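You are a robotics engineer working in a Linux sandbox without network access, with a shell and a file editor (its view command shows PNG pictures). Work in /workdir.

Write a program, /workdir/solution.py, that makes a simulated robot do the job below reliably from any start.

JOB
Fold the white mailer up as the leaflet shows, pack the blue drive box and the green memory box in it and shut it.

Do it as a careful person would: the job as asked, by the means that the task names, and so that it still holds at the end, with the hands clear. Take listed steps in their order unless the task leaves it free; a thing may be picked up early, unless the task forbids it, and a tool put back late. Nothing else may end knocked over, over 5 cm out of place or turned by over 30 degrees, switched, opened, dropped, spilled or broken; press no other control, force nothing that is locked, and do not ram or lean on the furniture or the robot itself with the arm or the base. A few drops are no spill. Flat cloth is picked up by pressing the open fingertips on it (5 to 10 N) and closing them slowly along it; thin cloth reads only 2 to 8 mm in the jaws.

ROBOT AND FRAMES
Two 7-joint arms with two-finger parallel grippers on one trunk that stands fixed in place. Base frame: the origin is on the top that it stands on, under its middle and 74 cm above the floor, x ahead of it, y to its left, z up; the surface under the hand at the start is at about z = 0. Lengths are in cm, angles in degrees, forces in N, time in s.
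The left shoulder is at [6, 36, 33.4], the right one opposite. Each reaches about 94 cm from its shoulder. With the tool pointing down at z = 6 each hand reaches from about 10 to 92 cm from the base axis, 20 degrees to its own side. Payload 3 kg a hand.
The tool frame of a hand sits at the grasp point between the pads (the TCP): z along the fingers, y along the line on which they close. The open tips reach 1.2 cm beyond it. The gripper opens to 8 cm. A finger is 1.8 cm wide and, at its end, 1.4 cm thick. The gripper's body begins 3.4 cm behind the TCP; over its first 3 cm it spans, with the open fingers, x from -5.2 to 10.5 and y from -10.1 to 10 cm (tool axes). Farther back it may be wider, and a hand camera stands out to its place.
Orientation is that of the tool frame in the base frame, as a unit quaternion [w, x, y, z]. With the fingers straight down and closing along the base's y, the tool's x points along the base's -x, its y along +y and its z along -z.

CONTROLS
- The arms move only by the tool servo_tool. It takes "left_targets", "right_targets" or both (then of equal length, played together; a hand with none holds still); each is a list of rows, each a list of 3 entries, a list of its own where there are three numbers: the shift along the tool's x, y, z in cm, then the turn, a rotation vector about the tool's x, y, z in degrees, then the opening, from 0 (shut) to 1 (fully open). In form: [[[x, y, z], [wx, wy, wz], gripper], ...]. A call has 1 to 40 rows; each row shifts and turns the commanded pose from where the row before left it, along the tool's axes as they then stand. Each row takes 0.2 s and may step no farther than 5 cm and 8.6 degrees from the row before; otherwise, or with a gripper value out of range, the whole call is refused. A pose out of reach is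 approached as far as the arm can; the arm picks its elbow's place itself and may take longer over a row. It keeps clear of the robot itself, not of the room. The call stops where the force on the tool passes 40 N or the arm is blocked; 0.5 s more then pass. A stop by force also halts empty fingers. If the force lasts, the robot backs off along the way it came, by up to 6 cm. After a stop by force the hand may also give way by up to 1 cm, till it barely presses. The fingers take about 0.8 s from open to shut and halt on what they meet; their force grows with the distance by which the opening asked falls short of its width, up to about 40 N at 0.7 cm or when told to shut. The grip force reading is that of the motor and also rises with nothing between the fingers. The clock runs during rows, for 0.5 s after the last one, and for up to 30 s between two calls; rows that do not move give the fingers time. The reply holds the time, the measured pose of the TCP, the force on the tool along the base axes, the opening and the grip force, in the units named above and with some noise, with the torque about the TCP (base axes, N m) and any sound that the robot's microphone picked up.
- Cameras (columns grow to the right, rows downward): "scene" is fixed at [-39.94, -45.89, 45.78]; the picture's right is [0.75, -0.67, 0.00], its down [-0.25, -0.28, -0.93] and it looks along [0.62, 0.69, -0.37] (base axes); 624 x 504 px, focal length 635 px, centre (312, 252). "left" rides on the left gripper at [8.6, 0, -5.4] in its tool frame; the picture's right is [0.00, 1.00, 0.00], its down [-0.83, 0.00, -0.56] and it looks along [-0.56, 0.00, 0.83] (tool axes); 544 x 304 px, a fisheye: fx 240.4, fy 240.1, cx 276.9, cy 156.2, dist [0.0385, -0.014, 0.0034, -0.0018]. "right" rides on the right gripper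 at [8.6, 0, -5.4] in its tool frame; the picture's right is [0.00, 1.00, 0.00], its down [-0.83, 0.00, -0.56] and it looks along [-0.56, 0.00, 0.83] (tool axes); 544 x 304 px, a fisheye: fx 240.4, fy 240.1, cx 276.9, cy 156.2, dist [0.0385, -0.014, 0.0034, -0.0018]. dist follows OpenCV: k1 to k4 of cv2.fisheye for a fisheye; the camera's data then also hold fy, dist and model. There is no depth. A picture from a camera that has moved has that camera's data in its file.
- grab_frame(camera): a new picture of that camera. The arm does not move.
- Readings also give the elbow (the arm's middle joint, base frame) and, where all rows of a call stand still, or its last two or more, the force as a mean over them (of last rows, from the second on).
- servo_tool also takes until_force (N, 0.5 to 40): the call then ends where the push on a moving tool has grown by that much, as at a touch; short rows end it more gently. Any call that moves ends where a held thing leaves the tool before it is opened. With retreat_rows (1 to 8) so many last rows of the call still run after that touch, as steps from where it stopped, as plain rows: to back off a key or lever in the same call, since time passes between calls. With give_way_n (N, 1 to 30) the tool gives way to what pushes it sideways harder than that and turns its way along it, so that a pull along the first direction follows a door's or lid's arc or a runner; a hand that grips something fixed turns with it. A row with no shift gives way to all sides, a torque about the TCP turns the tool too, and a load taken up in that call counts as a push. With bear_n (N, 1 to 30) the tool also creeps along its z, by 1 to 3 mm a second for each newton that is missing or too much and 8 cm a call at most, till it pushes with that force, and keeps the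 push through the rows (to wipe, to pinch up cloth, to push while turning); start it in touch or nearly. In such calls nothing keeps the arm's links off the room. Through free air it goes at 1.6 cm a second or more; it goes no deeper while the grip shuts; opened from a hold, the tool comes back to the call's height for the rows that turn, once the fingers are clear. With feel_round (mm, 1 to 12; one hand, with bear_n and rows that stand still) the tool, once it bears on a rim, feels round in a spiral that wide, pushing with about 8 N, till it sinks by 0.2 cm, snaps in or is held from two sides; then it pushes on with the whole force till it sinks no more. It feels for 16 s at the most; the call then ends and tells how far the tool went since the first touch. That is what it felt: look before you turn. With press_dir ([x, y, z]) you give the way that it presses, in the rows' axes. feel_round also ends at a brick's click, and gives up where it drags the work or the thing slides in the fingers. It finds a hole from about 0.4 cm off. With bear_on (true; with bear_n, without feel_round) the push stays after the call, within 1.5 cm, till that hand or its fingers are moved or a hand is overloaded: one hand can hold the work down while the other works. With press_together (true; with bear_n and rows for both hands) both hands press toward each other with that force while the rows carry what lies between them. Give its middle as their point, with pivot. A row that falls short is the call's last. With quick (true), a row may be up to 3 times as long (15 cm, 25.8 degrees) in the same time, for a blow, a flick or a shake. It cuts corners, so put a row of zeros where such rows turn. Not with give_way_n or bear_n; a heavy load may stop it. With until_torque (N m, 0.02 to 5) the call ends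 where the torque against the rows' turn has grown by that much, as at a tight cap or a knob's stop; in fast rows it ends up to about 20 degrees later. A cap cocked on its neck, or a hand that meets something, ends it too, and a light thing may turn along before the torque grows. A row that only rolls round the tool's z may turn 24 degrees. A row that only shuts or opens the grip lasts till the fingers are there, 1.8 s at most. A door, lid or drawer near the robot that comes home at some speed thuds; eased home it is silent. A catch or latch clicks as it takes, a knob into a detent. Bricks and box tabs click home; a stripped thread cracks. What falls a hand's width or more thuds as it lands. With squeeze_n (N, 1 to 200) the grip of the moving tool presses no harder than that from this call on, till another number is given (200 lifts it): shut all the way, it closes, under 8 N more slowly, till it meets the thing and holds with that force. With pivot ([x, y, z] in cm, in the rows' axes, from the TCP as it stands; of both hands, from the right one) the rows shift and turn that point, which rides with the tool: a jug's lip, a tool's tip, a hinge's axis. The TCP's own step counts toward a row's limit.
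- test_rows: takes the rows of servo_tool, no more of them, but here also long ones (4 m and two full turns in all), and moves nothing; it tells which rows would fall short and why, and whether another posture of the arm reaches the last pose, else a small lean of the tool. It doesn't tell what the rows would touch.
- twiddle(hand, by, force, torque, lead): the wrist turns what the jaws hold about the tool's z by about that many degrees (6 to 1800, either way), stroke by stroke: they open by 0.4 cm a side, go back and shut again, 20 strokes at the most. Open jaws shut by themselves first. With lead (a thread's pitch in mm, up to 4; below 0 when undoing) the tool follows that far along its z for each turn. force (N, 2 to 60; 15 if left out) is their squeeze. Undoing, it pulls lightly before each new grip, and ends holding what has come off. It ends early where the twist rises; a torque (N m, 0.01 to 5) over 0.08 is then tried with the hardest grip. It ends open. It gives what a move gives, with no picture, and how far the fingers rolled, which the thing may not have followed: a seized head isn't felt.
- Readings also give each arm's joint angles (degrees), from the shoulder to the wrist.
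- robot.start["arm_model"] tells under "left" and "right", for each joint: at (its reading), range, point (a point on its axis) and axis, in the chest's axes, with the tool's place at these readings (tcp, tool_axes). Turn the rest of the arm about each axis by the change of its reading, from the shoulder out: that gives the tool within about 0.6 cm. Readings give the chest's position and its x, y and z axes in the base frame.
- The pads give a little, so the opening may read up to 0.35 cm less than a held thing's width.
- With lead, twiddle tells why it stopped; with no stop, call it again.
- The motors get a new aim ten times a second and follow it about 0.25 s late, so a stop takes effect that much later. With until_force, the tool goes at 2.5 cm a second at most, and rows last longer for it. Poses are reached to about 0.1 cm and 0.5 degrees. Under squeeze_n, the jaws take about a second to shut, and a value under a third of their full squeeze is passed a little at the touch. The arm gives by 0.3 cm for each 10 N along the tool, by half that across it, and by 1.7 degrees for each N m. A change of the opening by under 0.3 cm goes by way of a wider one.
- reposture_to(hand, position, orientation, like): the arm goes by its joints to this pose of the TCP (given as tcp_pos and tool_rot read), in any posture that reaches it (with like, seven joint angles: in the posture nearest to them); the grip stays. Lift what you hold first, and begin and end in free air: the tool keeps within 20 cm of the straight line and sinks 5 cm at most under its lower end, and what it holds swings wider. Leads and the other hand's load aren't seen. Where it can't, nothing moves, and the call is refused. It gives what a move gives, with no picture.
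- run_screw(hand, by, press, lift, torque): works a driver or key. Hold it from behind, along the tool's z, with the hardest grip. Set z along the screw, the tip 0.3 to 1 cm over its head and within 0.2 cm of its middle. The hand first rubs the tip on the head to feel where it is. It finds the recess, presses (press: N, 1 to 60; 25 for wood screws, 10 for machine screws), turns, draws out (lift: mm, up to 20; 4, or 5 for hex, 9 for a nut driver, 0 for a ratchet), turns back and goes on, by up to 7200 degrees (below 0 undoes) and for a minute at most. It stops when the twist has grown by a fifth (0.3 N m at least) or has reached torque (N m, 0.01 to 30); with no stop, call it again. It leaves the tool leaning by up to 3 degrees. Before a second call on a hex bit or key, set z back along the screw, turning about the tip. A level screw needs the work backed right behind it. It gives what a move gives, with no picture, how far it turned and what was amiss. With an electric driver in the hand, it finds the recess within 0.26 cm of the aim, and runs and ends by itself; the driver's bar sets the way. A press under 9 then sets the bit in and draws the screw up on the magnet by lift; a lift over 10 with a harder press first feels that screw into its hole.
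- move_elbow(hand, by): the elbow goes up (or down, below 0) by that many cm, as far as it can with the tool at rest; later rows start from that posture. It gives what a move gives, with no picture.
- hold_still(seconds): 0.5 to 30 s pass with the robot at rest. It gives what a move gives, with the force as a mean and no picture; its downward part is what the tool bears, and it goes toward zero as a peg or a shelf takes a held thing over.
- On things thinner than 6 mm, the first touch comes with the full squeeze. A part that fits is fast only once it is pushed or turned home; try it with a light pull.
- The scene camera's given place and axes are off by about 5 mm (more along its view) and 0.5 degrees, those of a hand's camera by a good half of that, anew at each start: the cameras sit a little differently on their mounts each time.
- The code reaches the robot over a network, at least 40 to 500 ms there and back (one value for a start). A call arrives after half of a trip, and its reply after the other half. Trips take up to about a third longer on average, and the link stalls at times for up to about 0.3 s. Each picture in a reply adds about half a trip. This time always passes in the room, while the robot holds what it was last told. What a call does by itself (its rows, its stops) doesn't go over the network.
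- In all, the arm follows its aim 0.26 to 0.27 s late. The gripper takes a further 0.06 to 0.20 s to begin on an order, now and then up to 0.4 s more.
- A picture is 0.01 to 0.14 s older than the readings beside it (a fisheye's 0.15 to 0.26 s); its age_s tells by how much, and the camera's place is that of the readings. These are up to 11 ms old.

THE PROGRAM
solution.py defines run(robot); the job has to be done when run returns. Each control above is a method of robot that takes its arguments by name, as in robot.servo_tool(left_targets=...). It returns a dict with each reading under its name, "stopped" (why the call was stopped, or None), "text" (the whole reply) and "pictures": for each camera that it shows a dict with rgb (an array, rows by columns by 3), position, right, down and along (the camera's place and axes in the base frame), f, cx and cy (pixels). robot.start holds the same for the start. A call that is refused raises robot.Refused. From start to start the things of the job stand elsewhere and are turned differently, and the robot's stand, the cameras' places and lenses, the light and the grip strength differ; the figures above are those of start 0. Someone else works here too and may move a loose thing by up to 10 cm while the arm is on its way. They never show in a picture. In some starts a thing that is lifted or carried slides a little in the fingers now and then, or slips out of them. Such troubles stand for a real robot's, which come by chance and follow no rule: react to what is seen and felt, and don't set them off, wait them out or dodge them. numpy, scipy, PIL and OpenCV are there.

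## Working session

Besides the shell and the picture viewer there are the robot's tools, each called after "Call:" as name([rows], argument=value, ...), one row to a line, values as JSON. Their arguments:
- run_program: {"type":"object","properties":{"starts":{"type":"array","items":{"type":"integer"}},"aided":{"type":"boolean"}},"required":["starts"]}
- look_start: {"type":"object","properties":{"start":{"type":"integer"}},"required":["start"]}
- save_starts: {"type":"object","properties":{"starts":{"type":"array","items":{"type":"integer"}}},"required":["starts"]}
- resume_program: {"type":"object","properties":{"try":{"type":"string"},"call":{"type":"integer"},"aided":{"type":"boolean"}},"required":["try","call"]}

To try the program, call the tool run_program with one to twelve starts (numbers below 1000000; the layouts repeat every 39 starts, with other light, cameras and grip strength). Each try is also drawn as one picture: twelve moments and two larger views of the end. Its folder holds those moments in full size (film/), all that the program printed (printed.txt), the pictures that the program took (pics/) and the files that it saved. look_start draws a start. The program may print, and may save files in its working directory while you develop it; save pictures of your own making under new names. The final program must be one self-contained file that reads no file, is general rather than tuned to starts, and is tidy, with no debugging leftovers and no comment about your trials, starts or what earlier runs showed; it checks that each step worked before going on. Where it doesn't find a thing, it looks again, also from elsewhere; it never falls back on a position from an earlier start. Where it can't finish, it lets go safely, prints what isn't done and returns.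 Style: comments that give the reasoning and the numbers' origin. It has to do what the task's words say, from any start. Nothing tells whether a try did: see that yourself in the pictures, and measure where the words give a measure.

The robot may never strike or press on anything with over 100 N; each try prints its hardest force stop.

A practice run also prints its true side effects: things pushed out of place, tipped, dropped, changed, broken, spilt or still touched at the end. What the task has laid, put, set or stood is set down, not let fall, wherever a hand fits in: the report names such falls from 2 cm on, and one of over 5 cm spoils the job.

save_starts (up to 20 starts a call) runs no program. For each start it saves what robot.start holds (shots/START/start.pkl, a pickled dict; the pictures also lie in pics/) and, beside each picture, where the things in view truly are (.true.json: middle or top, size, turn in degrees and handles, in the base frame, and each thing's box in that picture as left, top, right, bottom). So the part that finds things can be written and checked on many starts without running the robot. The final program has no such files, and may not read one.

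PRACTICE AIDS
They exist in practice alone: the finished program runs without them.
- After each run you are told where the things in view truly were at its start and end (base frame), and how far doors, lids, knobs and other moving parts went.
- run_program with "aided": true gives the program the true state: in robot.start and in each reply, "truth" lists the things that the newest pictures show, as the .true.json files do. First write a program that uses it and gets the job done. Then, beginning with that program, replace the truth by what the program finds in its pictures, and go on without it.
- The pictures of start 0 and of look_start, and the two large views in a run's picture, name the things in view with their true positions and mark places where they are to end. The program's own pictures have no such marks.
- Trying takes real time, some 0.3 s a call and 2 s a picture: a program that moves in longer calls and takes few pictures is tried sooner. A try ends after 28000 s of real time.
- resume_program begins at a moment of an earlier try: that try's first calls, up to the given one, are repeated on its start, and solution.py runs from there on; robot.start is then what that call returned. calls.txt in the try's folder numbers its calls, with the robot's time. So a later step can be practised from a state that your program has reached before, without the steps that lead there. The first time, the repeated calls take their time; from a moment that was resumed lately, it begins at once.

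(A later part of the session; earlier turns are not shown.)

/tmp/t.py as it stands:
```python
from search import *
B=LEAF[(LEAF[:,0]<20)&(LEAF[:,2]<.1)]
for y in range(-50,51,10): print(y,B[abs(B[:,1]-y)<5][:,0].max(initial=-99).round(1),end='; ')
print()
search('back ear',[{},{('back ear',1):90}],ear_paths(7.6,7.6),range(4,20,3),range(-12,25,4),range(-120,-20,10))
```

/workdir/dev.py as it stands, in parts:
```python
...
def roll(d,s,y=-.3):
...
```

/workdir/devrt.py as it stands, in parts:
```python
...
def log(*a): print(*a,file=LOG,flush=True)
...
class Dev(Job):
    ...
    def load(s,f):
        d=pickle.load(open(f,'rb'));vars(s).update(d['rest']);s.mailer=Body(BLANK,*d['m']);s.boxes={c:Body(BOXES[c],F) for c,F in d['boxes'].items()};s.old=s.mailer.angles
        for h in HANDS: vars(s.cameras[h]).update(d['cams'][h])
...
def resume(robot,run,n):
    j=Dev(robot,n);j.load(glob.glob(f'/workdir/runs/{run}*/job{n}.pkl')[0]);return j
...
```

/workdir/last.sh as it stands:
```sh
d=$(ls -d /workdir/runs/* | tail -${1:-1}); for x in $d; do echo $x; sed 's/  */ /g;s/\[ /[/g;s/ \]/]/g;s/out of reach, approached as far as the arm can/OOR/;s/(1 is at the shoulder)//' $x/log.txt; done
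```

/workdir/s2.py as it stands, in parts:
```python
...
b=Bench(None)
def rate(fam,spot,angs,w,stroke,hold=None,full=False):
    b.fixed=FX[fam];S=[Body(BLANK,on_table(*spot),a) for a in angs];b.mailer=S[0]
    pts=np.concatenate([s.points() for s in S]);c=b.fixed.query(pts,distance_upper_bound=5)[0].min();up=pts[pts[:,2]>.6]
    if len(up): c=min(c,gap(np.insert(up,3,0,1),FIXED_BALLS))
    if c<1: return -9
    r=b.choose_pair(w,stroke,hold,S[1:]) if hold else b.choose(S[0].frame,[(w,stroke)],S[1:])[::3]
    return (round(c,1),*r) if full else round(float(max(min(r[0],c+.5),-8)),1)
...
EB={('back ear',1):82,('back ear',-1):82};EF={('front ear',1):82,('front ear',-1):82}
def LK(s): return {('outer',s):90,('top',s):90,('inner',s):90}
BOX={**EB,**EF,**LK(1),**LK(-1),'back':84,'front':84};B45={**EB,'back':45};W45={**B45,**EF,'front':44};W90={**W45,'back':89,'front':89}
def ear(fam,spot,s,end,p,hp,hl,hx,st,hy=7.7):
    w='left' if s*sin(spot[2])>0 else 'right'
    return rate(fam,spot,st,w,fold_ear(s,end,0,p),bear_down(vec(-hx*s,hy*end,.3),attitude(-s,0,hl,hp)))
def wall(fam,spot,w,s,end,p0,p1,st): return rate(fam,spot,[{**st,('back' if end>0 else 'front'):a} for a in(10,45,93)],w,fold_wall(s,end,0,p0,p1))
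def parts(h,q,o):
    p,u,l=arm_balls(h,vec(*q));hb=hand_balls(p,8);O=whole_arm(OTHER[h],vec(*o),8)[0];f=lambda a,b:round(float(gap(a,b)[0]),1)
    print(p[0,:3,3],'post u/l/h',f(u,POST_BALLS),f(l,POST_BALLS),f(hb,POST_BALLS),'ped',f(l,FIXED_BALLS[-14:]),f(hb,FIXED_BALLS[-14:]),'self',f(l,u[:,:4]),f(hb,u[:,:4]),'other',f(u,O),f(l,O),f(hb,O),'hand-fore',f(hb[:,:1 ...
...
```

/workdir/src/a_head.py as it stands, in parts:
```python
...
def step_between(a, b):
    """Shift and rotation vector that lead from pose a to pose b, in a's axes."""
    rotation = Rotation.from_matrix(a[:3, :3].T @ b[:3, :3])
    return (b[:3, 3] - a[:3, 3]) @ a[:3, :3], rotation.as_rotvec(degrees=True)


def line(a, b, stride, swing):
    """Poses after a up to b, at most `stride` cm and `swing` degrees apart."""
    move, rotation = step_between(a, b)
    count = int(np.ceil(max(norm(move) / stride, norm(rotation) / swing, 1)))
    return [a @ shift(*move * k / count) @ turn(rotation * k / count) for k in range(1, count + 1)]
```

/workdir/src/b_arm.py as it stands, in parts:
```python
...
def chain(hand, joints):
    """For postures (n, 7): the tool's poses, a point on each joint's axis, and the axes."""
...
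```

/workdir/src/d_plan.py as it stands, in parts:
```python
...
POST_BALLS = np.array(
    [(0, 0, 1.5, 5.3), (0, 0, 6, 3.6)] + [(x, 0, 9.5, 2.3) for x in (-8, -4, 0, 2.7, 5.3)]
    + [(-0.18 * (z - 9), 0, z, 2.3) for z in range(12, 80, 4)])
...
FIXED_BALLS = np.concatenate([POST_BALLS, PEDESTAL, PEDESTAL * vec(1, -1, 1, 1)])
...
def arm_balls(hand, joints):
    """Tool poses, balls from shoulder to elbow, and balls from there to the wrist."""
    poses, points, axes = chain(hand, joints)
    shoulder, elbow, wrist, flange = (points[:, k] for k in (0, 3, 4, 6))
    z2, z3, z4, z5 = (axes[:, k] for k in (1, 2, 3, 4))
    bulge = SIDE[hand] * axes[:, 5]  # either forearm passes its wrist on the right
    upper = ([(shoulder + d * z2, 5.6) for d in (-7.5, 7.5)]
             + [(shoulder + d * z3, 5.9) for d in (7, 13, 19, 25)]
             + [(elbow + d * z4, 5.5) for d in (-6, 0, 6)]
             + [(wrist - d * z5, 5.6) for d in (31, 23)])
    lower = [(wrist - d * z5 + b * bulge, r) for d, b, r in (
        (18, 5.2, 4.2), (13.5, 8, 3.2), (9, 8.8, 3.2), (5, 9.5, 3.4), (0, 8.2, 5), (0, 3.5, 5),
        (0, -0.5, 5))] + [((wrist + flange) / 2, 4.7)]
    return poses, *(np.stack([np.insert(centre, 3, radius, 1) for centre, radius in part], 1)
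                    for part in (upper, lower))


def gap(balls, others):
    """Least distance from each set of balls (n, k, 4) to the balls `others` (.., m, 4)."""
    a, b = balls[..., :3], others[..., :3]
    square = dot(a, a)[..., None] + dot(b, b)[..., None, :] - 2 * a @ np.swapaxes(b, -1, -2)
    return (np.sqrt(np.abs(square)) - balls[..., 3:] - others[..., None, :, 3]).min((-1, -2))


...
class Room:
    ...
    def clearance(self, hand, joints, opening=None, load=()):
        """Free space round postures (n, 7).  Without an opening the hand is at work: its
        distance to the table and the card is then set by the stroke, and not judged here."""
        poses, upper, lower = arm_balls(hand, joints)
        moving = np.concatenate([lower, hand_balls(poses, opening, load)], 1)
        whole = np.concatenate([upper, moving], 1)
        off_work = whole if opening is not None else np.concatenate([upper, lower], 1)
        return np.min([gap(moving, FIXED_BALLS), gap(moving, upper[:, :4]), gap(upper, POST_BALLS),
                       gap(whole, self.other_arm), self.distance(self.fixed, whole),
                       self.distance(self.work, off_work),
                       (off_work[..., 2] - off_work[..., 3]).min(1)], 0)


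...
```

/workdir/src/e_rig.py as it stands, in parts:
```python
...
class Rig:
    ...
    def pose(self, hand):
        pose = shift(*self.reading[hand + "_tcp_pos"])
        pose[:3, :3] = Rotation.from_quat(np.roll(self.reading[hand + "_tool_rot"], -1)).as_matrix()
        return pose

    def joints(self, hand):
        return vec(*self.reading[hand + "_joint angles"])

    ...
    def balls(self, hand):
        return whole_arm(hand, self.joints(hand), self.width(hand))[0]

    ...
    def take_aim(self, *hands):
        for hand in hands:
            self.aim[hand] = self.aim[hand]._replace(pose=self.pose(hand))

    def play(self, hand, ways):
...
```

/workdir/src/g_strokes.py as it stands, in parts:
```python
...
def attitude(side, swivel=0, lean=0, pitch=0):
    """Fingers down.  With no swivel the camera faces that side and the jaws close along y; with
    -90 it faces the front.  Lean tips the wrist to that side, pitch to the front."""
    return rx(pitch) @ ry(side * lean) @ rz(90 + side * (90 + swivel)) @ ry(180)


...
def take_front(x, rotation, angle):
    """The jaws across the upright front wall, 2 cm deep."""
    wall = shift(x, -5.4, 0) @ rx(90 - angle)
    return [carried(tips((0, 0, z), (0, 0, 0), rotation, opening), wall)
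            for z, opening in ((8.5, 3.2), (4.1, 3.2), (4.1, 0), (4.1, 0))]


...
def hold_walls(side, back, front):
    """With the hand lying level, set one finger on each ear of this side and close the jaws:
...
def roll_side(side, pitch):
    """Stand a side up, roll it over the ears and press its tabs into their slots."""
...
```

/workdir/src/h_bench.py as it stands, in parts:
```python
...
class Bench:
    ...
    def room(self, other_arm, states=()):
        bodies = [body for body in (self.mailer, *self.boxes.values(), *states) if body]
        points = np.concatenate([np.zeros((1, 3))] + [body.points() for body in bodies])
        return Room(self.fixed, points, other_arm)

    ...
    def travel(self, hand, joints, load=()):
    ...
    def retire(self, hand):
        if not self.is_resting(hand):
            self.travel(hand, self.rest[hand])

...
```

```bash
cd /workdir; cat src/f_see.py; cat solution.py; cat t.py; cat vt.py
```

```text
# ---------------------------------------------------------------- seeing
# The table is grey-blue, and ratios of colours do not change in shadows.  So things are found
# by their outlines against the table's colour, and models are fitted to these outlines.

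CAMERA_MOUNT = shift(8.6, 0, -5.4) @ ry(-34) @ rz(90)  # in the tool frame; x right, y down
GRID = np.mgrid[-30:71.0, -75:76.0, 0:1.0][..., 0].transpose(1, 2, 0)  # the table, cm by cm


def sample(image, pixels):
    pixels = np.asarray(pixels, np.float32)
    flat = pixels.reshape(len(pixels), -1, 2)
    return cv2.remap(image, flat, None, cv2.INTER_LINEAR).reshape(pixels.shape[:-1])


def disc(radius):
    return cv2.getStructuringElement(cv2.MORPH_ELLIPSE, (2 * radius + 1,) * 2)


class Camera:
    """What is learnt about a hand's camera: its mounting error and its colour of the table."""

    def __init__(self):
        self.error, self.table_hue = np.eye(4), None


class View:
    """One picture of a hand's camera, with the parts of the robot that hide things in it."""

    def __init__(self, picture, camera, balls):
        self.picture, self.camera = picture, camera
        self.stated = np.eye(4)
        self.stated[:3] = np.array([picture[k] for k in ("right", "down", "along", "position")]).T
        self.rgb = cv2.GaussianBlur(picture["rgb"].astype(np.float32), (0, 0), 0.7) + 4
        red, green, blue = np.log(self.rgb).transpose(2, 0, 1)
        self.hue = np.stack([blue - red, green - (blue + red) / 2], -1)
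        rays = self.rays()
        self.ground = self.stated[:3, 3] - rays * self.stated[2, 3] / np.minimum(rays[..., 2:], -0.05)
        # The picture's circle ends 60 degrees off its axis.
        self.clear = rays @ self.stated[:3, 2] > cos(57)
        for ball in balls:
            toward = ball[:3] - self.stated[:3, 3]
            self.clear &= rays @ toward < np.sqrt(max(toward @ toward - ball[3] ** 2, 0)) + (
                99 if norm(toward) < ball[3] + 3 else 0)

    def rays(self):
        p = self.picture
        rows, columns = np.indices(self.rgb.shape[:2])
        x, y = (columns - p["cx"]) / p["f"], (rows - p["cy"]) / p["fy"]
        radius = np.hypot(x, y) + 1e-9
        angles = np.linspace(0, 1.4, 200)
        angle = np.interp(radius, self.distorted(angles), angles)
        rays = np.stack([x / radius * np.sin(angle), y / radius * np.sin(angle), np.cos(angle)], -1)
        return rays @ self.stated[:3, :3].T

    def distorted(self, angle):
        return angle * np.polyval([*self.picture["dist"][::-1], 1], angle ** 2)

    def project(self, points):
        p, pose = self.picture, self.stated @ self.camera.error
        local = (points - pose[:3, 3]) @ pose[:3, :3]
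        radius = norm(local[..., :2]) + 1e-9
        scale = self.distorted(np.minimum(np.arctan2(radius, local[..., 2]), 1.45)) / radius
        return local[..., :2] * scale[..., None] * (p["f"], p["fy"]) + (p["cx"], p["cy"])

    def table_hues(self):
        """Hues of what lies in the strip ahead of the robot, most of which is table."""
        strip = (np.abs(self.ground[..., 0] - 19) < 14) & (np.abs(self.ground[..., 1]) < 40)
        return self.hue[strip & self.clear]

    def classify(self):
        blue, green = self.camera.table_hue
        self.off = self.hue - self.camera.table_hue
        # White card lies 0.3 off the table's hue, and the table varies by 0.04.
        self.thing = np.clip((norm(self.off) - 0.07) / 0.14, 0, 1).astype(np.float32)
        # This measure is linear in the light, so blur does not shift its edges.
        table = unit(np.exp(vec(-blue / 2, green, blue / 2)))
        self.contrast = norm(self.rgb - dot(self.rgb, table)[..., None] * table).astype(np.float32)
        self.evidence = (2 * self.thing - 1) * self.clear
        return self

    def coloured(self, colour):
        """Pixels with the print of the blue or the green box."""
        if colour == "green":
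            return (self.off[..., 1] > 0.2) & self.clear
        return (self.off[..., 0] > 0.35) & (self.rgb[..., 2] > 1.15 * self.rgb[..., 1]) & self.clear

    def cover(self, body):
        mask = np.zeros(self.clear.shape, np.uint8)
        for name, panel in body.panels.items():
            layers = np.linspace(-panel.half, panel.half, 2 + int(panel.half * 5))
            rims = apply(body.poses[name], panel.rim + np.outer(layers, (0, 0, 1))[:, None])
            for rim in np.round(self.project(rims) * 8).astype(np.int32):
                cv2.fillPoly(mask, [rim], 1, shift=3)
        return mask

    def edges(self, body, reach):
        """Pair points on the body's outline with the edges seen within `reach` cm of them."""
        index, local, world, across = [], [], [], []
        for k, (name, panel) in enumerate(body.panels.items()):
            pose = body.poses[name]
            sight = apply(inverse(pose), self.stated[:3, 3]) - panel.rim
            normal = unit(np.cross(panel.tangents, sight))
            normal *= np.where(dot(normal, panel.outward) < 0, -1, 1)[:, None]
            points = panel.rim + np.outer(np.sign(normal[:, 2]), (0, 0, panel.half))
            index.append([k] * len(points))
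            local.append(points)
            world.append(apply(pose, points))
            across.append(normal @ pose[:3, :3].T)
        index, local, world, across = map(np.concatenate, (index, local, world, across))
        pixels = self.project(world)
        across = (self.project(world + 0.01 * across) - pixels) / 0.01
        scale, across = norm(across) + 1e-6, unit(across)
        steps = np.arange(-26, 27.0)
        ray = pixels[:, None] + across[:, None] * steps[:, None]
        cover, clear, thing, contrast = (sample(image.astype(np.float32), ray) for image in (
            self.cover(body), self.clear, self.thing, self.contrast))
        outline = (cover[:, 29:33].max(1) == 0) & (clear[:, 24:31].min(1) > 0.9)
        # An edge has the thing on its inner side and the table 3 to 4 pixels farther out.
        fall = contrast[:, 3:-5] - contrast[:, 5:-3]
        steps = steps[4:-4]
        is_edge = ((thing[:, 3:-5] > 0.6) & (np.maximum(thing[:, 7:-1] - 0.3, thing[:, 8:]) < 0.4)
                   & (np.minimum(clear[:, 2:-6], clear[:, 8:]) > 0.9)
                   & (np.abs(steps) <= np.maximum(reach * scale, 2)[:, None]))
        best = np.argmax(fall * is_edge, 1)
        weight = np.maximum(fall, 1e-6) ** 2 * (np.abs(steps - steps[best][:, None]) <= 2)
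        found = pixels + across * (weight @ steps / weight.sum(1))[:, None]
        keep = outline & is_edge.any(1)
        return index[keep], local[keep], found[keep], across[keep], outline.sum()


def refine(model, spread, views, reaches=(1.5, 0.8, 0.4)):
    """Fit model(values), a body, to the edges in the views.  `spread` tells how far each value
    may be from zero.  Returns the body and the share of its outline that was seen."""
    spread = vec(*spread)
    values = 0 * spread

    def misses(values, matches):
        body = model(values)
        poses = np.array([body.poses[name] for name in body.panels])
        result = []
        for view, (index, local, found, across, _) in zip(views, matches):
            world = np.einsum("nij,nj->ni", poses[index, :3, :3], local) + poses[index, :3, 3]
            result.append(dot(view.project(world) - found, across))
        return np.concatenate(result)

    for reach in reaches:
        matches = [view.edges(model(values), reach) for view in views]
        for _ in range(3):  # Gauss-Newton, with little weight on edges that do not belong
            miss = misses(values, matches)
            slope = np.array([(misses(values + step, matches) - miss) / 0.01
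                              for step in np.diag(0.01 * spread)])
            weight = 0.3 / (1 + (miss / (3 * reach)) ** 2)
            values = values - spread * np.linalg.solve(
                slope * weight @ slope.T + np.eye(len(values)),
                slope * weight @ miss + values / spread)
    seen = np.sum(np.abs(misses(values, matches)) < 2.5)
    return model(values), seen / max(sum(match[-1] for match in matches), 20)


def climb(score, body, size):
    """Shift and turn the body, in ever smaller steps, for as long as its score rises."""
    best = score(body)
    while size > 0.3:
        steps = np.diag(vec(1, 1, 3) * size)
        tries = [body.moved(*step) for step in (*steps, *-steps)]
        scores = [score(other) for other in tries]
        if max(scores) > best:
            best, body = max(scores), tries[np.argmax(scores)]
        else:
            size /= 2
    return body


def plan_view(views, image_of, height=0):
    """Mean over the views of image_of(view), seen from above on GRID, and where it was seen."""
    total = count = 0
    for view in views:
        pixels = view.project(GRID + (0, 0, height))
        clear = sample(view.clear.astype(np.float32), pixels) > 0.99
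        total = total + clear * sample(image_of(view).astype(np.float32), pixels)
        count = count + clear
    return (total / np.maximum(count, 1)).astype(np.float32), count > 0


def footprint(points, margin):
    mask = np.zeros(GRID.shape[:2], np.uint8)
    cells = np.round(points[:, :2] - GRID[0, 0, :2]).astype(int)
    mask[tuple(np.clip(cells, 0, np.subtract(mask.shape, 1)).T)] = 1
    return cv2.dilate(mask, disc(margin)) > 0


def find_blank(views):
    """Slide the flat blank's shape, with a rim of table round it, over the whole plan view."""
    plan = np.pad(plan_view(views, lambda view: view.evidence)[0], 31)
    best = (-np.inf,)
    for yaw in range(0, 360, 4):
        shape = np.zeros((63, 63), np.uint8)
        for panel in BLANK.values():
            rim = apply(rz(yaw), panel.rim)[:, 1::-1] + 31
            cv2.fillPoly(shape, [np.round(rim * 8).astype(np.int32)], 1, shift=3)
        rim = cv2.dilate(shape, disc(3)) - shape
        template = (shape / shape.sum() - rim / rim.sum()).astype(np.float32)
        scores = cv2.matchTemplate(plan, template, cv2.TM_CCORR)
        x, y, _ = GRID.reshape(-1, 3)[scores.argmax()]
        best = max(best, (scores.max(), x, y, yaw))
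    return Body(BLANK, on_table(*best[1:]))


def calibrate(mailer, views, cameras):
    """The blank lies still while the cameras move, which reveals how they sit on their mounts."""
    def model(values):
        for camera, error in zip(cameras, values[3:].reshape(-1, 6)):
            camera.error = shift(*error[:3]) @ turn(error[3:])
        return mailer.moved(*values[:3])

    return refine(model, [3, 3, 8] + [0.3] * 6 * len(cameras), views, (2, 1, 0.5, 0.4))


def find_box(colour, views, others, allowed):
    """The box of this colour, lying flat somewhere in the allowed cells of GRID, or None."""
    plan = plan_view(views, lambda view: view.coloured(colour), 1.2)[0] * allowed
    plan = cv2.blur(plan, (5, 5))
    if plan.max() < 0.12:  # the coloured half of the top fills about half of such a window
        return None
    x, y, _ = GRID.reshape(-1, 3)[plan.argmax()]
    views = sorted(views, key=lambda view: norm(view.stated[:3, 3] - (x, y, 0)))
    views = [view for view in views
             if sample(view.clear.astype(np.float32), view.project(vec(x, y, 1)[None]))[0]][:3]
    gains = []
    for view in views:
        gain = view.evidence.copy()
        for other in others:
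            gain[(view.cover(other) > 0) & (gain > 0)] = 0
        gains.append(gain + 2 * view.coloured(colour))

    def score(box):
        return sum(cv2.sumElems(gain * view.cover(box))[0] for view, gain in zip(views, gains))

    tries = [Body(BOXES[colour], on_table(x, y, yaw) @ shift(0, 0.8, 0)) for yaw in range(0, 360, 15)]
    box = climb(score, max(tries, key=score), 2)
    box, seen = refine(lambda values: box.moved(*values), (1, 1, 6), views, (0.8, 0.4))
    return box if seen > 0.4 else None


def learn_table(camera, views):
    """The table is the bluest thing of any size ahead of the robot."""
    hues = np.concatenate([view.table_hues() for view in views if view.camera is camera])
    camera.table_hue = np.median(hues[hues[:, 0] > np.percentile(hues[:, 0], 85) - 0.12], 0)


def find_table(views):
    """The cells of GRID in the table's rectangle, and those where bare table was seen."""
    bare = plan_view(views, lambda view: view.thing < 0.3)[0] > 0.2
    bare = cv2.morphologyEx(bare.astype(np.uint8), cv2.MORPH_OPEN, disc(2))
    _, labels, statistics, _ = cv2.connectedComponentsWithStats(bare)
    ahead = (np.abs(GRID[..., 0] - 19) < 14) & (np.abs(GRID[..., 1]) < 40)
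    parts = [k for k in np.unique(labels[ahead]) if k and statistics[k, cv2.CC_STAT_AREA] > 100]
    cells = GRID[np.isin(labels, parts)]
    low, high = np.percentile(cells, (0.3, 99.7), axis=0)
    return np.all((GRID >= low) & (GRID <= high), -1), bare > 0


def obstacle_points(cells):
    """Points that fill other things on these cells.  Their height can't be seen; they are taken
    to rise away from the robot as steeply and as high as the leaflet on its stand does."""
    image = cells.astype(np.float32)
    depth = sum(sample(image, (GRID - k * unit(GRID) - GRID[0, 0])[..., 1::-1]) for k in range(1, 15))
    return np.concatenate([GRID[cells & (2 * depth >= z)] + (0, 0, z) for z in range(0, 28, 3)])


def agreement(views, body):
    """How much better the body explains the pictures than bare table does."""
    return sum(cv2.sumElems(view.evidence * view.cover(body))[0] for view in views)


def fit_mailer(mailer, views, unsure):
    """Find the mailer near where it is believed to be.  `unsure` maps the creases that may be
    anywhere to their ranges; the others are only let creep a little."""
    def score(body):
        return agreement(views, body)

    mailer = climb(score, mailer, 4)
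    for name, (low, high) in unsure.items():
        # Where the outline does not tell, the believed angle stays.
        believed = mailer.angles[name]
        mailer = max((mailer.folded({name: angle}) for angle in (believed, *range(low, high + 1, 6))),
                     key=lambda body: score(body) - 0.6 * abs(body.angles[name] - believed))
    mailer = climb(score, mailer, 1)
    loose = [name for name in BLANK if name in unsure
             or name in ("front", "back", "lid") and mailer.angles[name] > 5]

    def model(values):
        angles = {name: mailer.angles[name] + change for name, change in zip(loose, values[3:])}
        return Body(BLANK, mailer.frame @ on_table(*values[:3]), mailer.angles | angles)

    return refine(model, [1, 1, 4] + [6 if name in unsure else 2 for name in loose], views)


exec(open('/workdir/devrt.py').read())
@guard
def run(robot):
    j=resume(robot,'071_start8',95);rig=j.rig;h='right'
    L=vec(-13.6, 23.6, 64.5, 169.0, -25.4, 7.5, -11.3);a=vec(-44.2, 40.5, 71.4, 162.6, -56.2, 55.8, 6.1);g=vec(-48.0, 49.0, 75.0, 170.0, -70.0, 46.0, 7.0)
    def T(tag,h,q):
        try: rig.reposture(h,q);log(tag,'ok',rig.joints(h),gap(rig.balls('left')[None],rig.balls('right')))
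        except Mishap: log(tag,'no')
    for k in HANDS: rig.play(k,[rig.aim[k]._replace(opening=0)])
    j.retire('left');j.travel(h,a);T('alone',h,g)
    try: j.travel('left',L)
    except Mishap: log('left no')
    T('back',h,a);T('both',h,g)
    rig.play(h,[Way(chain(h,g)[0][0],0)]);log(rig.joints(h));T('both2',h,g);T('back',h,a)
    rig.play(h,[rig.aim[h]._replace(opening=1)]);T('right open',h,g)
    rig.play('left',[rig.aim['left']._replace(opening=1)]);T('left open',h,g)
from s2 import *
class J(Job):
    def transfer(s,c,ta,target,pu): s.o.append((c[0],ta[1][0],int(acos(-ta[2][0].pose[2,2])+.5),round(ta[0],1),spot_of(target).astype(int)));s.boxes[c]=s.boxes[c].at(target)
    def snap(s,h): pass
    def spot_box(s,*a): return True
    def ear(s,*a): raise StopIteration
def mk(s,cls=J):
    T=things(s);j=cls(None);j.o=[];fr=lambda t:on_table(*t['centre'][:2],t['yaw'])
    j.mailer=Body(BLANK,fr(T['white mailer']));j.boxes={c:Body(BOXES[c],fr(T[n]) if n in T else on_table(30,60,0)) for c,n in(('blue','blue drive box'),('green','green memory box'))}
    x,y=GRID[...,0],GRID[...,1];j.table=(abs(y-j.mailer.frame[1,3])<58)&((x>-7) if s in FA else (x<max(35,j.mailer.frame[0,3]+14)))
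    L=leafpts(s) if s in FA else BACK;j.free=j.table&~footprint(L,2);j.fixed=cKDTree(L);return j
if __name__=='__main__':
  for s in range(39):
    j=mk(s);t=time.time()
    try: j.fold()
    except (StopIteration,Unfinished) as e: print(s,*[' '.join(map(str,o)) for o in j.o],e,'%.0fs'%(time.time()-t),end=' | ' if s%2==0 else '\n')
import os;os.chdir('/tmp');exec(open('/workdir/devrt.py').read());os.chdir('/workdir')
def mkview(d,cams):
    r=d['r'];b=[whole_arm(h,vec(*r[h+'_joint angles']),r[h+'_grip_width'])[0] for h in HANDS]
    b=np.concatenate([*b,FIXED_BALLS]);b[:,3]*=1.15
    return View(d['pic'],cams[d['cam']],b)
def err(body,t,per=360):
    if body is None: return None
    F=body.frame;return (F[:2,3]-t['centre'][:2]).round(2).tolist(),round(float(wrap(atan2(F[1,0],F[0,0])-t['yaw'],per)),1)
def overlay(v,*bodies):
    im=v.picture['rgb'][:,:,::-1].copy();im[~v.clear]=im[~v.clear]*[.6,.6,1]
    for b in filter(None,bodies):
        for n,p in b.panels.items(): cv2.polylines(im,[np.round(v.project(apply(b.poses[n],p.rim))*8).astype(np.int32)],1,(0,200,0),1,cv2.LINE_AA,3)
        for q in v.edges(b,.4)[2]: cv2.circle(im,tuple(np.round(q).astype(int).tolist()),1,(0,0,255),-1)
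    return im
```

```bash
cd /workdir; head -c 1500 model.py; echo; cat > /tmp/p.py <<'E'
import sys;sys.path.insert(0,'/workdir')
from s2 import *
o=b.rest['left']
for q in([-48,49,75,170,-70,46,7],[-45,42,72,164,-59,54,6],[-44.2,40.5,71.4,162.6,-56.2,55.8,6.1],[32.6,-3.8,20.2,127,-104.9,-25.5,46.1]):
    parts('right',q,o);print(chain('right',vec(*q))[1][0,[3,4,6]].ravel())
E
python3 /tmp/p.py; ./last.sh 3 | cut -c1-220 | tail -30
```

```text
"""My own kinematic model for viewing logged states and checking clearances."""
import os; os.environ.setdefault('MUJOCO_GL','disable')
import numpy as np, mujoco, pickle
from scipy.spatial.transform import Rotation as Rot
def mir(P): return [(-x,y) for x,y in P]
def fl(P): return [(x,-y) for x,y in P]
def rect(a,b,c,d): return [(a,c),(b,c),(b,d),(a,d)]
EAR=[(8.5,5.65),(13.35,5.65),(13.35,9.35),(10.9,10.85),(8.5,10.95)]
WING=[(7.7,11.45),(9,11.8),(10.3,12.7),(12.55,15.8),(12.55,19.1),(7.7,20.8)]
PAN={'base':(None,None,None,rect(-8.83,8.83,-5.4,5.4)),
 'F':('base',(0,-5.4),(-1,0,0),rect(-8.5,8.5,-11.22,-5.4)),
 'B':('base',(0,5.4),(1,0,0),rect(-8.5,8.5,5.4,11.3)),
 'lid':('B',(0,11.3),(1,0,0),rect(-7.7,7.7,11.3,21.75)),
 'tuck':('lid',(0,21.75),(1,0,0),[(-7.15,21.75),(7.15,21.75),(7.15,25.3),(5.5,26.95),(-5.5,26.95),(-7.15,25.3)])}
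for s,k in((1,'r'),(-1,'l')):
    m=(lambda P:P) if s>0 else mir;ax=(0,-s,0)
    PAN[k+'fe']=('F',(8.5*s,0),ax,m(fl(EAR)));PAN[k+'be']=('B',(8.5*s,0),ax,m(EAR));PAN[k+'w']=('lid',(7.7*s,0),ax,m(WING))
    PAN[k+'o']=('base',(8.83*s,0),ax,m(rect(8.83,14.73,-5.45,5.45)));PAN[k+'t']=(k+'o',(14.73*s,0),ax,m(rect(14.73,15.4,-5.05,5.05)))
    PAN[k+'i']=(k+'t',(15.4*s,0),ax,m([(15.4,-5.05),(21,-4.75),(21,4.75),(15.4,5.05)]))
def panels(ang,c=(0,0,0),R=Rot.identity()):
    T={}
    for n,(par,pv,ax,P) in PAN.items():
        if par is None: T[n]=(np.array(c,float),R);continue
        p,Q=T[par];r=Rot.from_rotvec(np.array(ax)*ang.get(n,0),degrees=True);pv=n
[ 14.6 -14.6   5.9] post u/l/h 26.9 21.7 10.8 ped 10.9 8.6 self 5.6 11.7 other 48.7 38.2 33.5 hand-fore 10.7
[ 28.8 -49.4  52.5  22.7 -21.3  25.8  21.1 -12.7  25.5]
[ 19.8 -18.7   4.4] post u/l/h 26.5 23.9 13.3 ped 14.5 10.2 self 9.0 15.5 other 48.4 39.7 35.2 hand-fore 10.7
[ 27.8 -46.7  55.2  26.9 -20.9  25.6  26.5 -12.5  23. ]
[ 20.8 -19.5   4.4] post u/l/h 26.4 24.6 13.9 ped 15.3 10.4 self 9.8 15.5 other 48.3 40.1 35.7 hand-fore 10.7
[ 27.6 -46.1  55.7  27.8 -20.7  25.7  27.8 -12.5  22.6]
[24.9 16.1 39. ] post u/l/h 22.4 27.4 19.0 ped 34.0 19.3 self 26.6 27.6 other 37.5 20.1 12.8 hand-fore 7.8
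[  9.2 -30.6  65.4  31.6  -1.6  51.2  22.9  -0.4  51.4]
ok [-42.2 37.3 70. 160.1 -51.2 58.6 5.7]
 REFUSED it found no way there; nothing moved right [-42.2, 37.3, 70.0, 160.1, -51.2, 58.6, 5.7] [-48.0, 49.0, 75.0, 170.0, -70.0, 46.0, 7.0] [-13.6, 23.6, 64.5, 169.0, -25.4, 7.5, -11.3]
 REFUSED it found no way there; nothing moved right [-42.2, 37.3, 70.0, 160.1, -51.2, 58.6, 5.7] [-45.0, 43.0, 72.0, 165.0, -61.0, 52.0, 6.0] [-13.6, 23.6, 64.5, 169.0, -25.4, 7.5, -11.3]
ok [-44.2 40.5 71.4 162.6 -56.2 55.8 6.1]
 REFUSED it found no way there; nothing moved right [-44.2, 40.5, 71.4, 162.6, -56.2, 55.8, 6.1] [-45.0, 43.0, 72.0, 165.0, -61.0, 52.0, 6.0] [-13.6, 23.6, 64.5, 169.0, -25.4, 7.5, -11.3]
 REFUSED it found no way there; nothing moved right [-44.2, 40.5, 71.4, 162.6, -56.2, 55.8, 6.1] [-45.0, 42.0, 72.0, 164.0, -59.0, 54.0, 6.0] [-13.6, 23.6, 64.5, 169.0, -25.4, 7.5, -11.3]
CRASH SystemError() [('sub', 9), ('sub', 9), ('sub', 9), ('sub', 9), ('sub', 8)]
/workdir/runs/073_start8
down 30 0 0 2.0
up ok
down 42 -30 0 2.0
up ok
down 42 -30 8 2.0
up ok
 REFUSED it found no way there; nothing moved right [69.6, 4.8, 10.0, 161.8, -4.3, 13.6, 83.4] [70.0, 5.0, 10.0, 162.0, -4.0, 13.0, 84.0] [-15.5, -29.9, 2.9, 141.2, -5.9, 101.8, -12.9]
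post 11.5 [-0.6]
/workdir/runs/074_start8
 REFUSED it found no way there; nothing moved right [-43.9, 40.5, 71.4, 162.5, -56.4, 56.0, 6.4] [-48.0, 49.0, 75.0, 170.0, -70.0, 46.0, 7.0] [-15.7, -29.8, 3.2, 141.1, -5.9, 101.9, -12.8]
alone no
back ok [-44.4 40.5 71.5 162.7 -56.4 55.7 6.3] [12.4]
 REFUSED it found no way there; nothing moved right [-44.4, 40.5, 71.5, 162.7, -56.4, 55.7, 6.3] [-48.0, 49.0, 75.0, 170.0, -70.0, 46.0, 7.0] [-13.6, 23.6, 64.5, 169.0, -25.2, 7.5, -11.5]
both no
[4.2 -2.9 64.9 173.6 43.1 25.9 -66.9]
 REFUSED it found no way there; nothing moved right [4.2, -2.9, 64.9, 173.6, 43.1, 25.9, -66.9] [-48.0, 49.0, 75.0, 170.0, -70.0, 46.0, 7.0] [-13.6, 23.6, 64.5, 169.0, -25.2, 7.5, -11.5]
both2 no
back ok [-44.3 40.5 71.4 162.7 -56.3 55.7 6.3] [12.3]
 REFUSED it found no way there; nothing moved right [-44.2, 40.5, 71.4, 162.6, -56.3, 55.7, 6.2] [-48.0, 49.0, 75.0, 170.0, -70.0, 46.0, 7.0] [-13.6, 23.6, 64.5, 169.0, -25.2, 7.5, -11.5]
right open no
 REFUSED it found no way there; nothing moved right [-44.2, 40.5, 71.4, 162.6, -56.3, 55.7, 6.2] [-48.0, 49.0, 75.0, 170.0, -70.0, 46.0, 7.0] [-13.6, 23.6, 64.5, 169.0, -25.2, 7.5, -11.5]
left open no
```

```bash
cd /workdir; cat > solution.py <<'E'
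exec(open('/workdir/devrt.py').read())
@guard
def run(robot):
    j=resume(robot,'071_start8',95);rig=j.rig;h='right'
    a=vec(-44.2, 40.5, 71.4, 162.6, -56.2, 55.8, 6.1);g=vec(-46,45,73,166,-63,51,6)
    def T(q):
        p=chain(h,q)[0][0]
        try: r=robot.reposture_to(hand=h,position=p[:3,3].tolist(),orientation=np.roll(Rotation.from_matrix(p[:3,:3]).as_quat(),1).tolist(),like=q.tolist());rig.reading=r;return 'ok%.0f'%np.abs(rig.joints(h)-q).max()
        except robot.Refused as e: return 'NO'
    for k in HANDS: rig.play(k,[rig.aim[k]._replace(opening=0)])
    j.retire('left');j.travel(h,a);log('g',T(g))
    for k,ds in enumerate(((-20,-8,8,20),(-25,-15,-6,6),(-25,-12,-5,8),(-12,-5),(-20,10,20,40),(-20,10,25),(-90,-30,30,90))):
        o=[]
        for d in ds:
            q=g.copy();q[k]+=d
            if j.room(rig.balls('left')).clearance(h,q,0)[0]<.5: o.append(f'{d}:skip');continue
            o.append(f'{d}:'+T(q));T(a)
        log(k+1,*o)
    rig.take_aim(h);P=[rig.pose(h)]+line(rig.pose(h),chain(h,g)[0][0],1,5)
    log(robot.test_rows(right_targets=[[*np.array(step_between(x,y)).tolist(),0] for x,y in zip(P,P[1:])])['text'][:400])
E
```

```text
(no output)
```

Call:
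resume_program(try="071_start8", call=95, aided=true)

```text
start 8: the program ran to its end; ended at 233 s after 53 calls; force stops 0; side effects: none; picture: runs/075_start8/film.png
truly, at the start (base frame, cm): white mailer middle [8.9, -17.5, 0.2], turned -74.0 degrees; blue drive box middle [20.0, 11.1, 0.8], turned -78.0 degrees; white mailer inside top [9.3, -17.3, 0.3], turned -74.0 degrees; green memory box middle [34.5, -42.1, 0.8], turned -82.0 degrees; mailer leaflet middle [48.9, -5.1, 13.3], turned -70.0 degrees; mug middle [63.0, -65.0, 4.8], turned -50.0 degrees; insulating tape middle [66.0, -51.0, 1.0], turned -90.0 degrees; white mailer right lid wing middle [27.5, -22.4, 0.2], turned to 0.0 degrees (shut 90.0, open 0.0); white mailer right inner wall middle [13.8, -35.1, 0.2], turned to 0.0 degrees (shut 90.0, open 0.0); white mailer right back ear middle [19.7, -25.7, 0.2], turned to 0.0 degrees (shut 90.0, open 0.0); white mailer right wall top middle [13.0, -32.0, 0.2], turned to 0.0 degrees (shut 90.0, open 0.0); white mailer tuck flap middle [32.3, -10.9, 0.2], turned to -0.0 degrees (shut 90.0, open 0.0); white mailer right outer wall middle [12.1, -28.8, 0.2], turned to -0.0 degrees (shut 90.0, open 0.0)
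truly, at the end (base frame, cm): white mailer middle [6.5, 0.1, 0.2], turned -88.0 degrees; blue drive box middle [31.7, 21.2, 0.8], turned -45.0 degrees; white mailer inside top [6.9, 0.1, 0.3], turned -88.0 degrees; green memory box middle [34.5, -42.1, 0.8], turned -82.0 degrees; white mailer right lid wing middle [23.4, -9.3, 0.2], turned to 0.2 degrees (shut 90.0, open 0.0); white mailer right back ear middle [15.0, -10.5, 0.2], turned to 0.1 degrees (shut 90.0, open 0.0); white mailer right inner wall middle [7.0, -18.2, 0.2], turned to 0.0 degrees (shut 90.0, open 0.0); white mailer right wall top middle [6.9, -15.0, 0.2], turned to 0.0 degrees (shut 90.0, open 0.0); white mailer right outer wall middle [6.8, -11.7, 0.2], turned to 0.0 degrees (shut 90.0, open 0.0); white mailer lid middle [23.0, 0.6, 0.2], turned to 0.0 degrees (shut 90.0, open 0.0); white mailer back wall middle [14.9, 0.3, 0.2], turned to -0.0 degrees (shut 90.0, open 0.0); white mailer tuck flap middle [30.8, 0.8, 0.2], turned to 0.3 degrees (shut 90.0, open 0.0); white mailer right front ear middle [-1.4, -11.0, 0.2], turned to 0.0 degrees (shut 90.0, open 0.0); white mailer front wall middle [-1.8, -0.1, 0.2], turned to -0.0 degrees (shut 90.0, open 0.0); white mailer left lid wing middle [22.8, 10.4, 0.2], turned to 0.1 degrees (shut 90.0, open 0.0); mailer leaflet middle [48.9, -5.1, 13.3], turned -70.0 degrees
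truly, parts that move: white mailer right lid wing turns from 90 (shut) to 0 (open) degrees: 0 at the start, 0 to 0.2 on the way, 0.2 at the end; white mailer right inner wall turns from 90 (shut) to 0 (open) degrees: 0 at the start, 0 to 0 on the way, 0 at the end; white mailer right back ear turns from 90 (shut) to 0 (open) degrees: 0 at the start, 0 to 0.1 on the way, 0.1 at the end; white mailer right wall top turns from 90 (shut) to 0 (open) degrees: 0 at the start, 0 to 0 on the way, 0 at the end; white mailer tuck flap turns from 90 (shut) to 0 (open) degrees: -0 at the start, -0 to 0.3 on the way, 0.3 at the end; white mailer right outer wall turns from 90 (shut) to 0 (open) degrees: -0 at the start, -0 to -0 on the way, 0 at the end; white mailer back wall turns from 90 (shut) to 0 (open) degrees: -0 at the start, -0 to -0 on the way, -0 at the end; white mailer lid turns from 90 (shut) to 0 (open) degrees: 0 at the start, 0 to 0 on the way, 0 at the end
```

```bash
cd /workdir; ./last.sh | cut -c1-420
```

```text
/workdir/runs/075_start8
g NO
1 -20:NO -8:NO 8:NO 20:NO
2 -25:NO -15:NO -6:NO 6:NO
3 -25:skip -12:skip -5:NO 8:NO
4 -12:ok2 -5:ok2
5 -20:NO 10:NO 20:ok0 40:ok1
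6 -20:NO 10:NO 25:NO
7 -90:NO -30:NO 30:NO 90:NO
every row is in reach
```

```bash
cd /workdir; cat > solution.py <<'E'
exec(open('/workdir/devrt.py').read())
@guard
def run(robot):
    j=resume(robot,'071_start8',95);rig=j.rig
    def T(q):
        p=chain(h,q)[0][0]
        try: r=robot.reposture_to(hand=h,position=p[:3,3].tolist(),orientation=np.roll(Rotation.from_matrix(p[:3,:3]).as_quat(),1).tolist(),like=q.tolist());rig.reading=r;return '.' if np.abs(rig.joints(h)-q).max()<6 else 'd'
        except robot.Refused as e: return 'X' if 'no way' in str(e) else 'R'
    for k in HANDS: j.retire(k)
    for h in HANDS[::-1]:
        s=-SIDE[h];a=vec(10,-40,0,150,0,60,0);T(a)
        for q4 in((152,156,160,164,168,172) if h=='right' else (160,168)):
            o=''
            for q5 in range(-160,161,10):
                q=a.copy();q[3:5]=q4,q5
                if q5*s>0 and q5%40: o+=' ';continue
                b=q.copy();b[3]=148;T(b);o+=T(q)
            log(h,q4,o)
            for q5 in(80,0,-80): T(a+vec(0,0,0,0,q5,0,0))
        T(a);T(j.rest[h])
    h='right';a=vec(0,-30,0,125,0,60,0)
    for q6 in(170,150,130,110,0,-15,-30):
        o=''
        for q7 in range(-200,120,20):
            q=a.copy();q[5:]=q6,q7;b=q.copy();b[5]=np.clip(q6,20,100);T(b);o+=T(q)
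        log(q6,o)
        for q7 in(20,-60,-140): T(a+vec(0,0,0,0,0,0,q7))
E
```

```text
(no output)
```

Call:
resume_program(try="071_start8", call=95)

```text
start 8: the program ran to its end; ended at 1188 s after 612 calls; force stops 0; side effects: none; picture: runs/076_start8/film.png
truly, at the start (base frame, cm): white mailer middle [8.9, -17.5, 0.2], turned -74.0 degrees; blue drive box middle [20.0, 11.1, 0.8], turned -78.0 degrees; white mailer inside top [9.3, -17.3, 0.3], turned -74.0 degrees; green memory box middle [34.5, -42.1, 0.8], turned -82.0 degrees; mailer leaflet middle [48.9, -5.1, 13.3], turned -70.0 degrees; mug middle [63.0, -65.0, 4.8], turned -50.0 degrees; insulating tape middle [66.0, -51.0, 1.0], turned -90.0 degrees; white mailer right lid wing middle [27.5, -22.4, 0.2], turned to 0.0 degrees (shut 90.0, open 0.0); white mailer right inner wall middle [13.8, -35.1, 0.2], turned to 0.0 degrees (shut 90.0, open 0.0); white mailer right back ear middle [19.7, -25.7, 0.2], turned to 0.0 degrees (shut 90.0, open 0.0); white mailer right wall top middle [13.0, -32.0, 0.2], turned to 0.0 degrees (shut 90.0, open 0.0); white mailer tuck flap middle [32.3, -10.9, 0.2], turned to -0.0 degrees (shut 90.0, open 0.0); white mailer right outer wall middle [12.1, -28.8, 0.2], turned to -0.0 degrees (shut 90.0, open 0.0)
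truly, at the end (base frame, cm): white mailer middle [6.5, 0.1, 0.2], turned -88.0 degrees; blue drive box middle [31.7, 21.2, 0.8], turned -45.0 degrees; white mailer inside top [6.9, 0.1, 0.3], turned -88.0 degrees; green memory box middle [34.5, -42.1, 0.8], turned -82.0 degrees
truly, parts that move: white mailer right lid wing turns from 90 (shut) to 0 (open) degrees: 0 at the start, 0 to 0.2 on the way, 0.2 at the end; white mailer right inner wall turns from 90 (shut) to 0 (open) degrees: 0 at the start, 0 to 0 on the way, 0 at the end; white mailer right back ear turns from 90 (shut) to 0 (open) degrees: 0 at the start, 0 to 0.1 on the way, 0.1 at the end; white mailer right wall top turns from 90 (shut) to 0 (open) degrees: 0 at the start, 0 to 0 on the way, 0 at the end; white mailer tuck flap turns from 90 (shut) to 0 (open) degrees: -0 at the start, -0 to 0.3 on the way, 0.3 at the end; white mailer right outer wall turns from 90 (shut) to 0 (open) degrees: -0 at the start, -0 to -0 on the way, 0 at the end; white mailer back wall turns from 90 (shut) to 0 (open) degrees: -0 at the start, -0 to -0 on the way, -0 at the end; white mailer lid turns from 90 (shut) to 0 (open) degrees: 0 at the start, 0 to 0 on the way, 0 at the end
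```

```bash
cd /workdir; cat $(ls -d runs/* | tail -1)/log.txt
```

```text
right 152 .................   .   .   .   .
right 156 .................   .   .   .   .
right 160 .................   .   .   .   .
right 164 .................   .   .   .   .
right 168 .................   .   .   .   .
right 172 .................   .   .   .   .
left 160 .   .   .   .   .................
left 168 .   .   .   .   .................
170 ................
150 ................
130 ................
110 ................
0 d...............
-15 d...............
-30 ...d............
```

```bash
cd /workdir; ls runs/075_start8/film | head -20; cat > /tmp/p.py <<'E'
import sys;sys.path.insert(0,'/workdir')
from s2 import *
import json
c=json.load(open('start0/pics/000_scene.json'));print(c)
im=cv2.imread('start0/pics/000_scene.png');im=cv2.resize(im,None,fx=1.6,fy=1.6)
R=np.array([c[k] for k in('right','down','along')]);p=vec(*c['position'])
for h,q in(('right',[41.3,12.4,4.7,111.4,-1.2,56.3,46.5]),('left',[-88.9,-18.9,0.1,145.9,0.1,53.0,-88.9])):
    for B in arm_balls(h,vec(*q))[2][0]:
        l=R@(B[:3]-p);cv2.circle(im,(int(1.6*(312+635*l[0]/l[2])),int(1.6*(252+635*l[1]/l[2]))),int(1.6*635*B[3]/l[2]),(0,0,255),1)
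cv2.imwrite('/tmp/o.png',im)
E
python3 /tmp/p.py
```

```text
00_195s.png
01_195s.png
02_205s.png
03_205s.png
04_205s.png
05_217s.png
06_217s.png
07_228s.png
08_228s.png
09_228s.png
10_233s.png
11_233s.png
{'position': [-39.94, -45.89, 45.78], 'right': [0.7452, -0.6669, 0.0], 'down': [-0.2479, -0.2771, -0.9283], 'along': [0.619, 0.6918, -0.3718], 'f': 634.7, 'cx': 312.0, 'cy': 252.0, 'age_s': 0.024}
```

View /tmp/o.png

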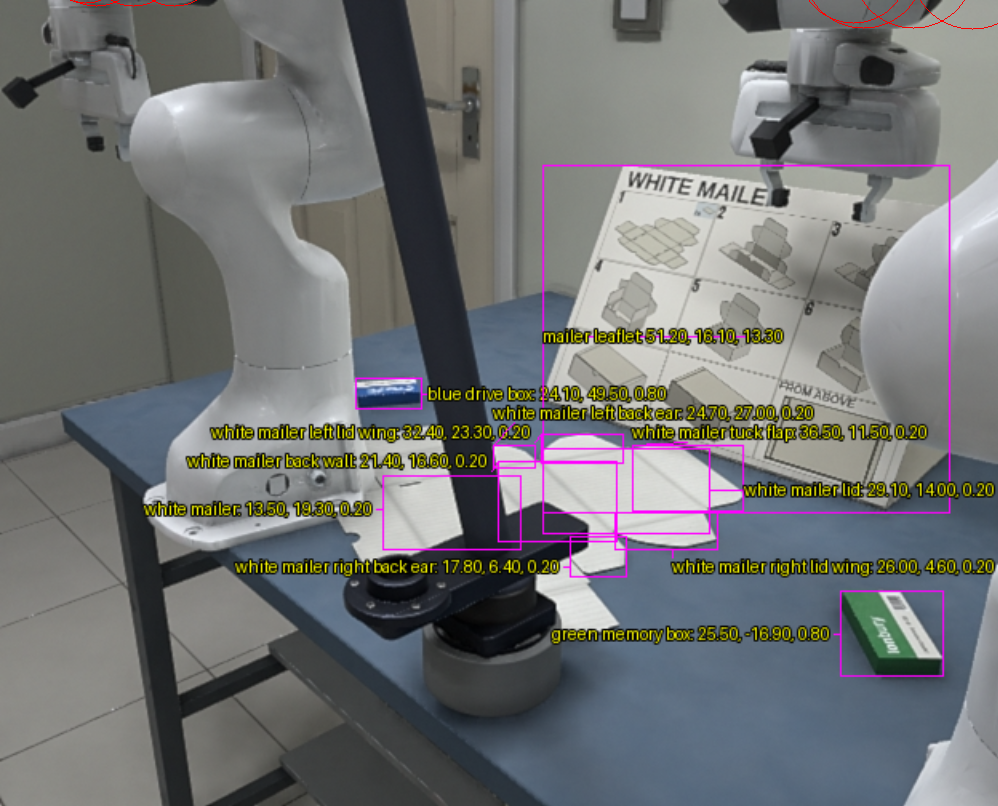

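```bash
cd /workdir; cat > /tmp/p.py <<'E'
import sys;sys.path.insert(0,'/workdir')
from s2 import *
import json
c=json.load(open(sorted(glob.glob('runs/071_start8/pics/*scene.json'))[0]))
im=cv2.imread('runs/075_start8/film/11_233s.png');print(im.shape);k=im.shape[1]/624
R=np.array([c[k] for k in('right','down','along')]);p=vec(*c['position'])
q=vec(-44.2, 40.5, 71.4, 162.6, -56.2, 55.8, 6.1)
for B in arm_balls('right',q)[2][0]:
    l=R@(B[:3]-p);cv2.circle(im,(int(k*(312+635*l[0]/l[2])),int(k*(252+635*l[1]/l[2]))),int(k*635*B[3]/l[2]),(0,0,255),1)
cv2.imwrite('/tmp/o.png',im)
for sg in(-1,1):
  SIDE['right']=sg;g=vec(-46,45,73,166,-63,51,6)
  for d,r in(((0,0,0),'NO'),((-5,0,0),'NO'),((8,0,0),'NO'),((0,-5,0),'ok'),((0,0,10),'NO'),((0,0,20),'ok'),((-1,-2,4),'NO'),((-1.6,-3.4,6.8),'ok'),((-73,6,-27),'ok'),((-73,6,0),'ok')):
    q=g.copy();q[2:5]+=d;_,u,l=arm_balls('right',q);print(r,gap(l,u[:,:4]),end=' ')
  print()
E
python3 /tmp/p.py
```

```text
(400, 640, 3)
NO [7.8] NO [8.1] NO [7.5] ok [10.6] NO [7.9] ok [7.9] NO [9.] ok [9.8] ok [12.6] ok [12.6] 
NO [0.2] NO [0.3] NO [0.3] ok [2.9] NO [1.4] ok [2.9] NO [1.8] ok [2.8] ok [2.9] ok [4.2] 
```

View /tmp/o.png

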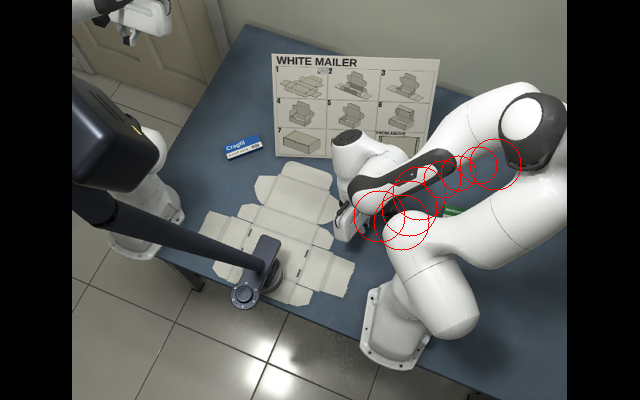

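```bash
cd /workdir; python3 - <<'E'
import re
p='src/d_plan.py';s=open(p).read()
s=s.replace("""    bulge = SIDE[hand] * axes[:, 5]  # either forearm passes its wrist on the right
""","""    bulge = axes[:, 5]  # either forearm passes its wrist on the inner side
""")
s=s.replace("""        return np.min([gap(moving, FIXED_BALLS), gap(moving, upper[:, :4]), gap(upper, POST_BALLS),
""","""        # The robot itself keeps its forearm 2.5 cm from its shoulder.
        return np.min([gap(moving, FIXED_BALLS), gap(moving, upper[:, :4]) - 2.5, gap(upper, POST_BALLS),
""")
open(p,'w').write(s)
E
cat > /tmp/p.py <<'E'
import sys;sys.path.insert(0,'/workdir')
from s2 import *
for s in(1,-1):
    print('A ear',s,ear('A',(6,0,-90),s,1,-18,-18,6,6,[{},EB]),'B',ear('B',(30,-7,110),s,1,12,12,6,6,[{},EB]),'F',ear('AB',(19,-12,120),s,-1,4,4,6,6,[B45,{**B45,**EF}]))
print(wall('A',(13,-7,-135),'left',-1,1,-45,12,EB),wall('B',(30,-7,110),'left',1,1,-25,35,EB),wall('AB',(21,-7,130),'left',1,-1,45,-12,{**B45,**EF}))
print(rate('AB',(23,-13,110),[W45,W90,{**W90,**LK(1)}],'left',roll_side(1,3),hold_walls(-1,45,44)),rate('AB',(22,-5,110),[{**W90,**LK(1)},BOX],'right',roll_side(-1,3),take_front(6.4,attitude(1,0,10),86)))
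E
python3 /tmp/p.py
```

```text
A ear 1 1.3 B 2.1 F 2.0
A ear -1 1.3 B 0.7 F 1.7
2.1 2.5 1.6
2.8 -0.6
```

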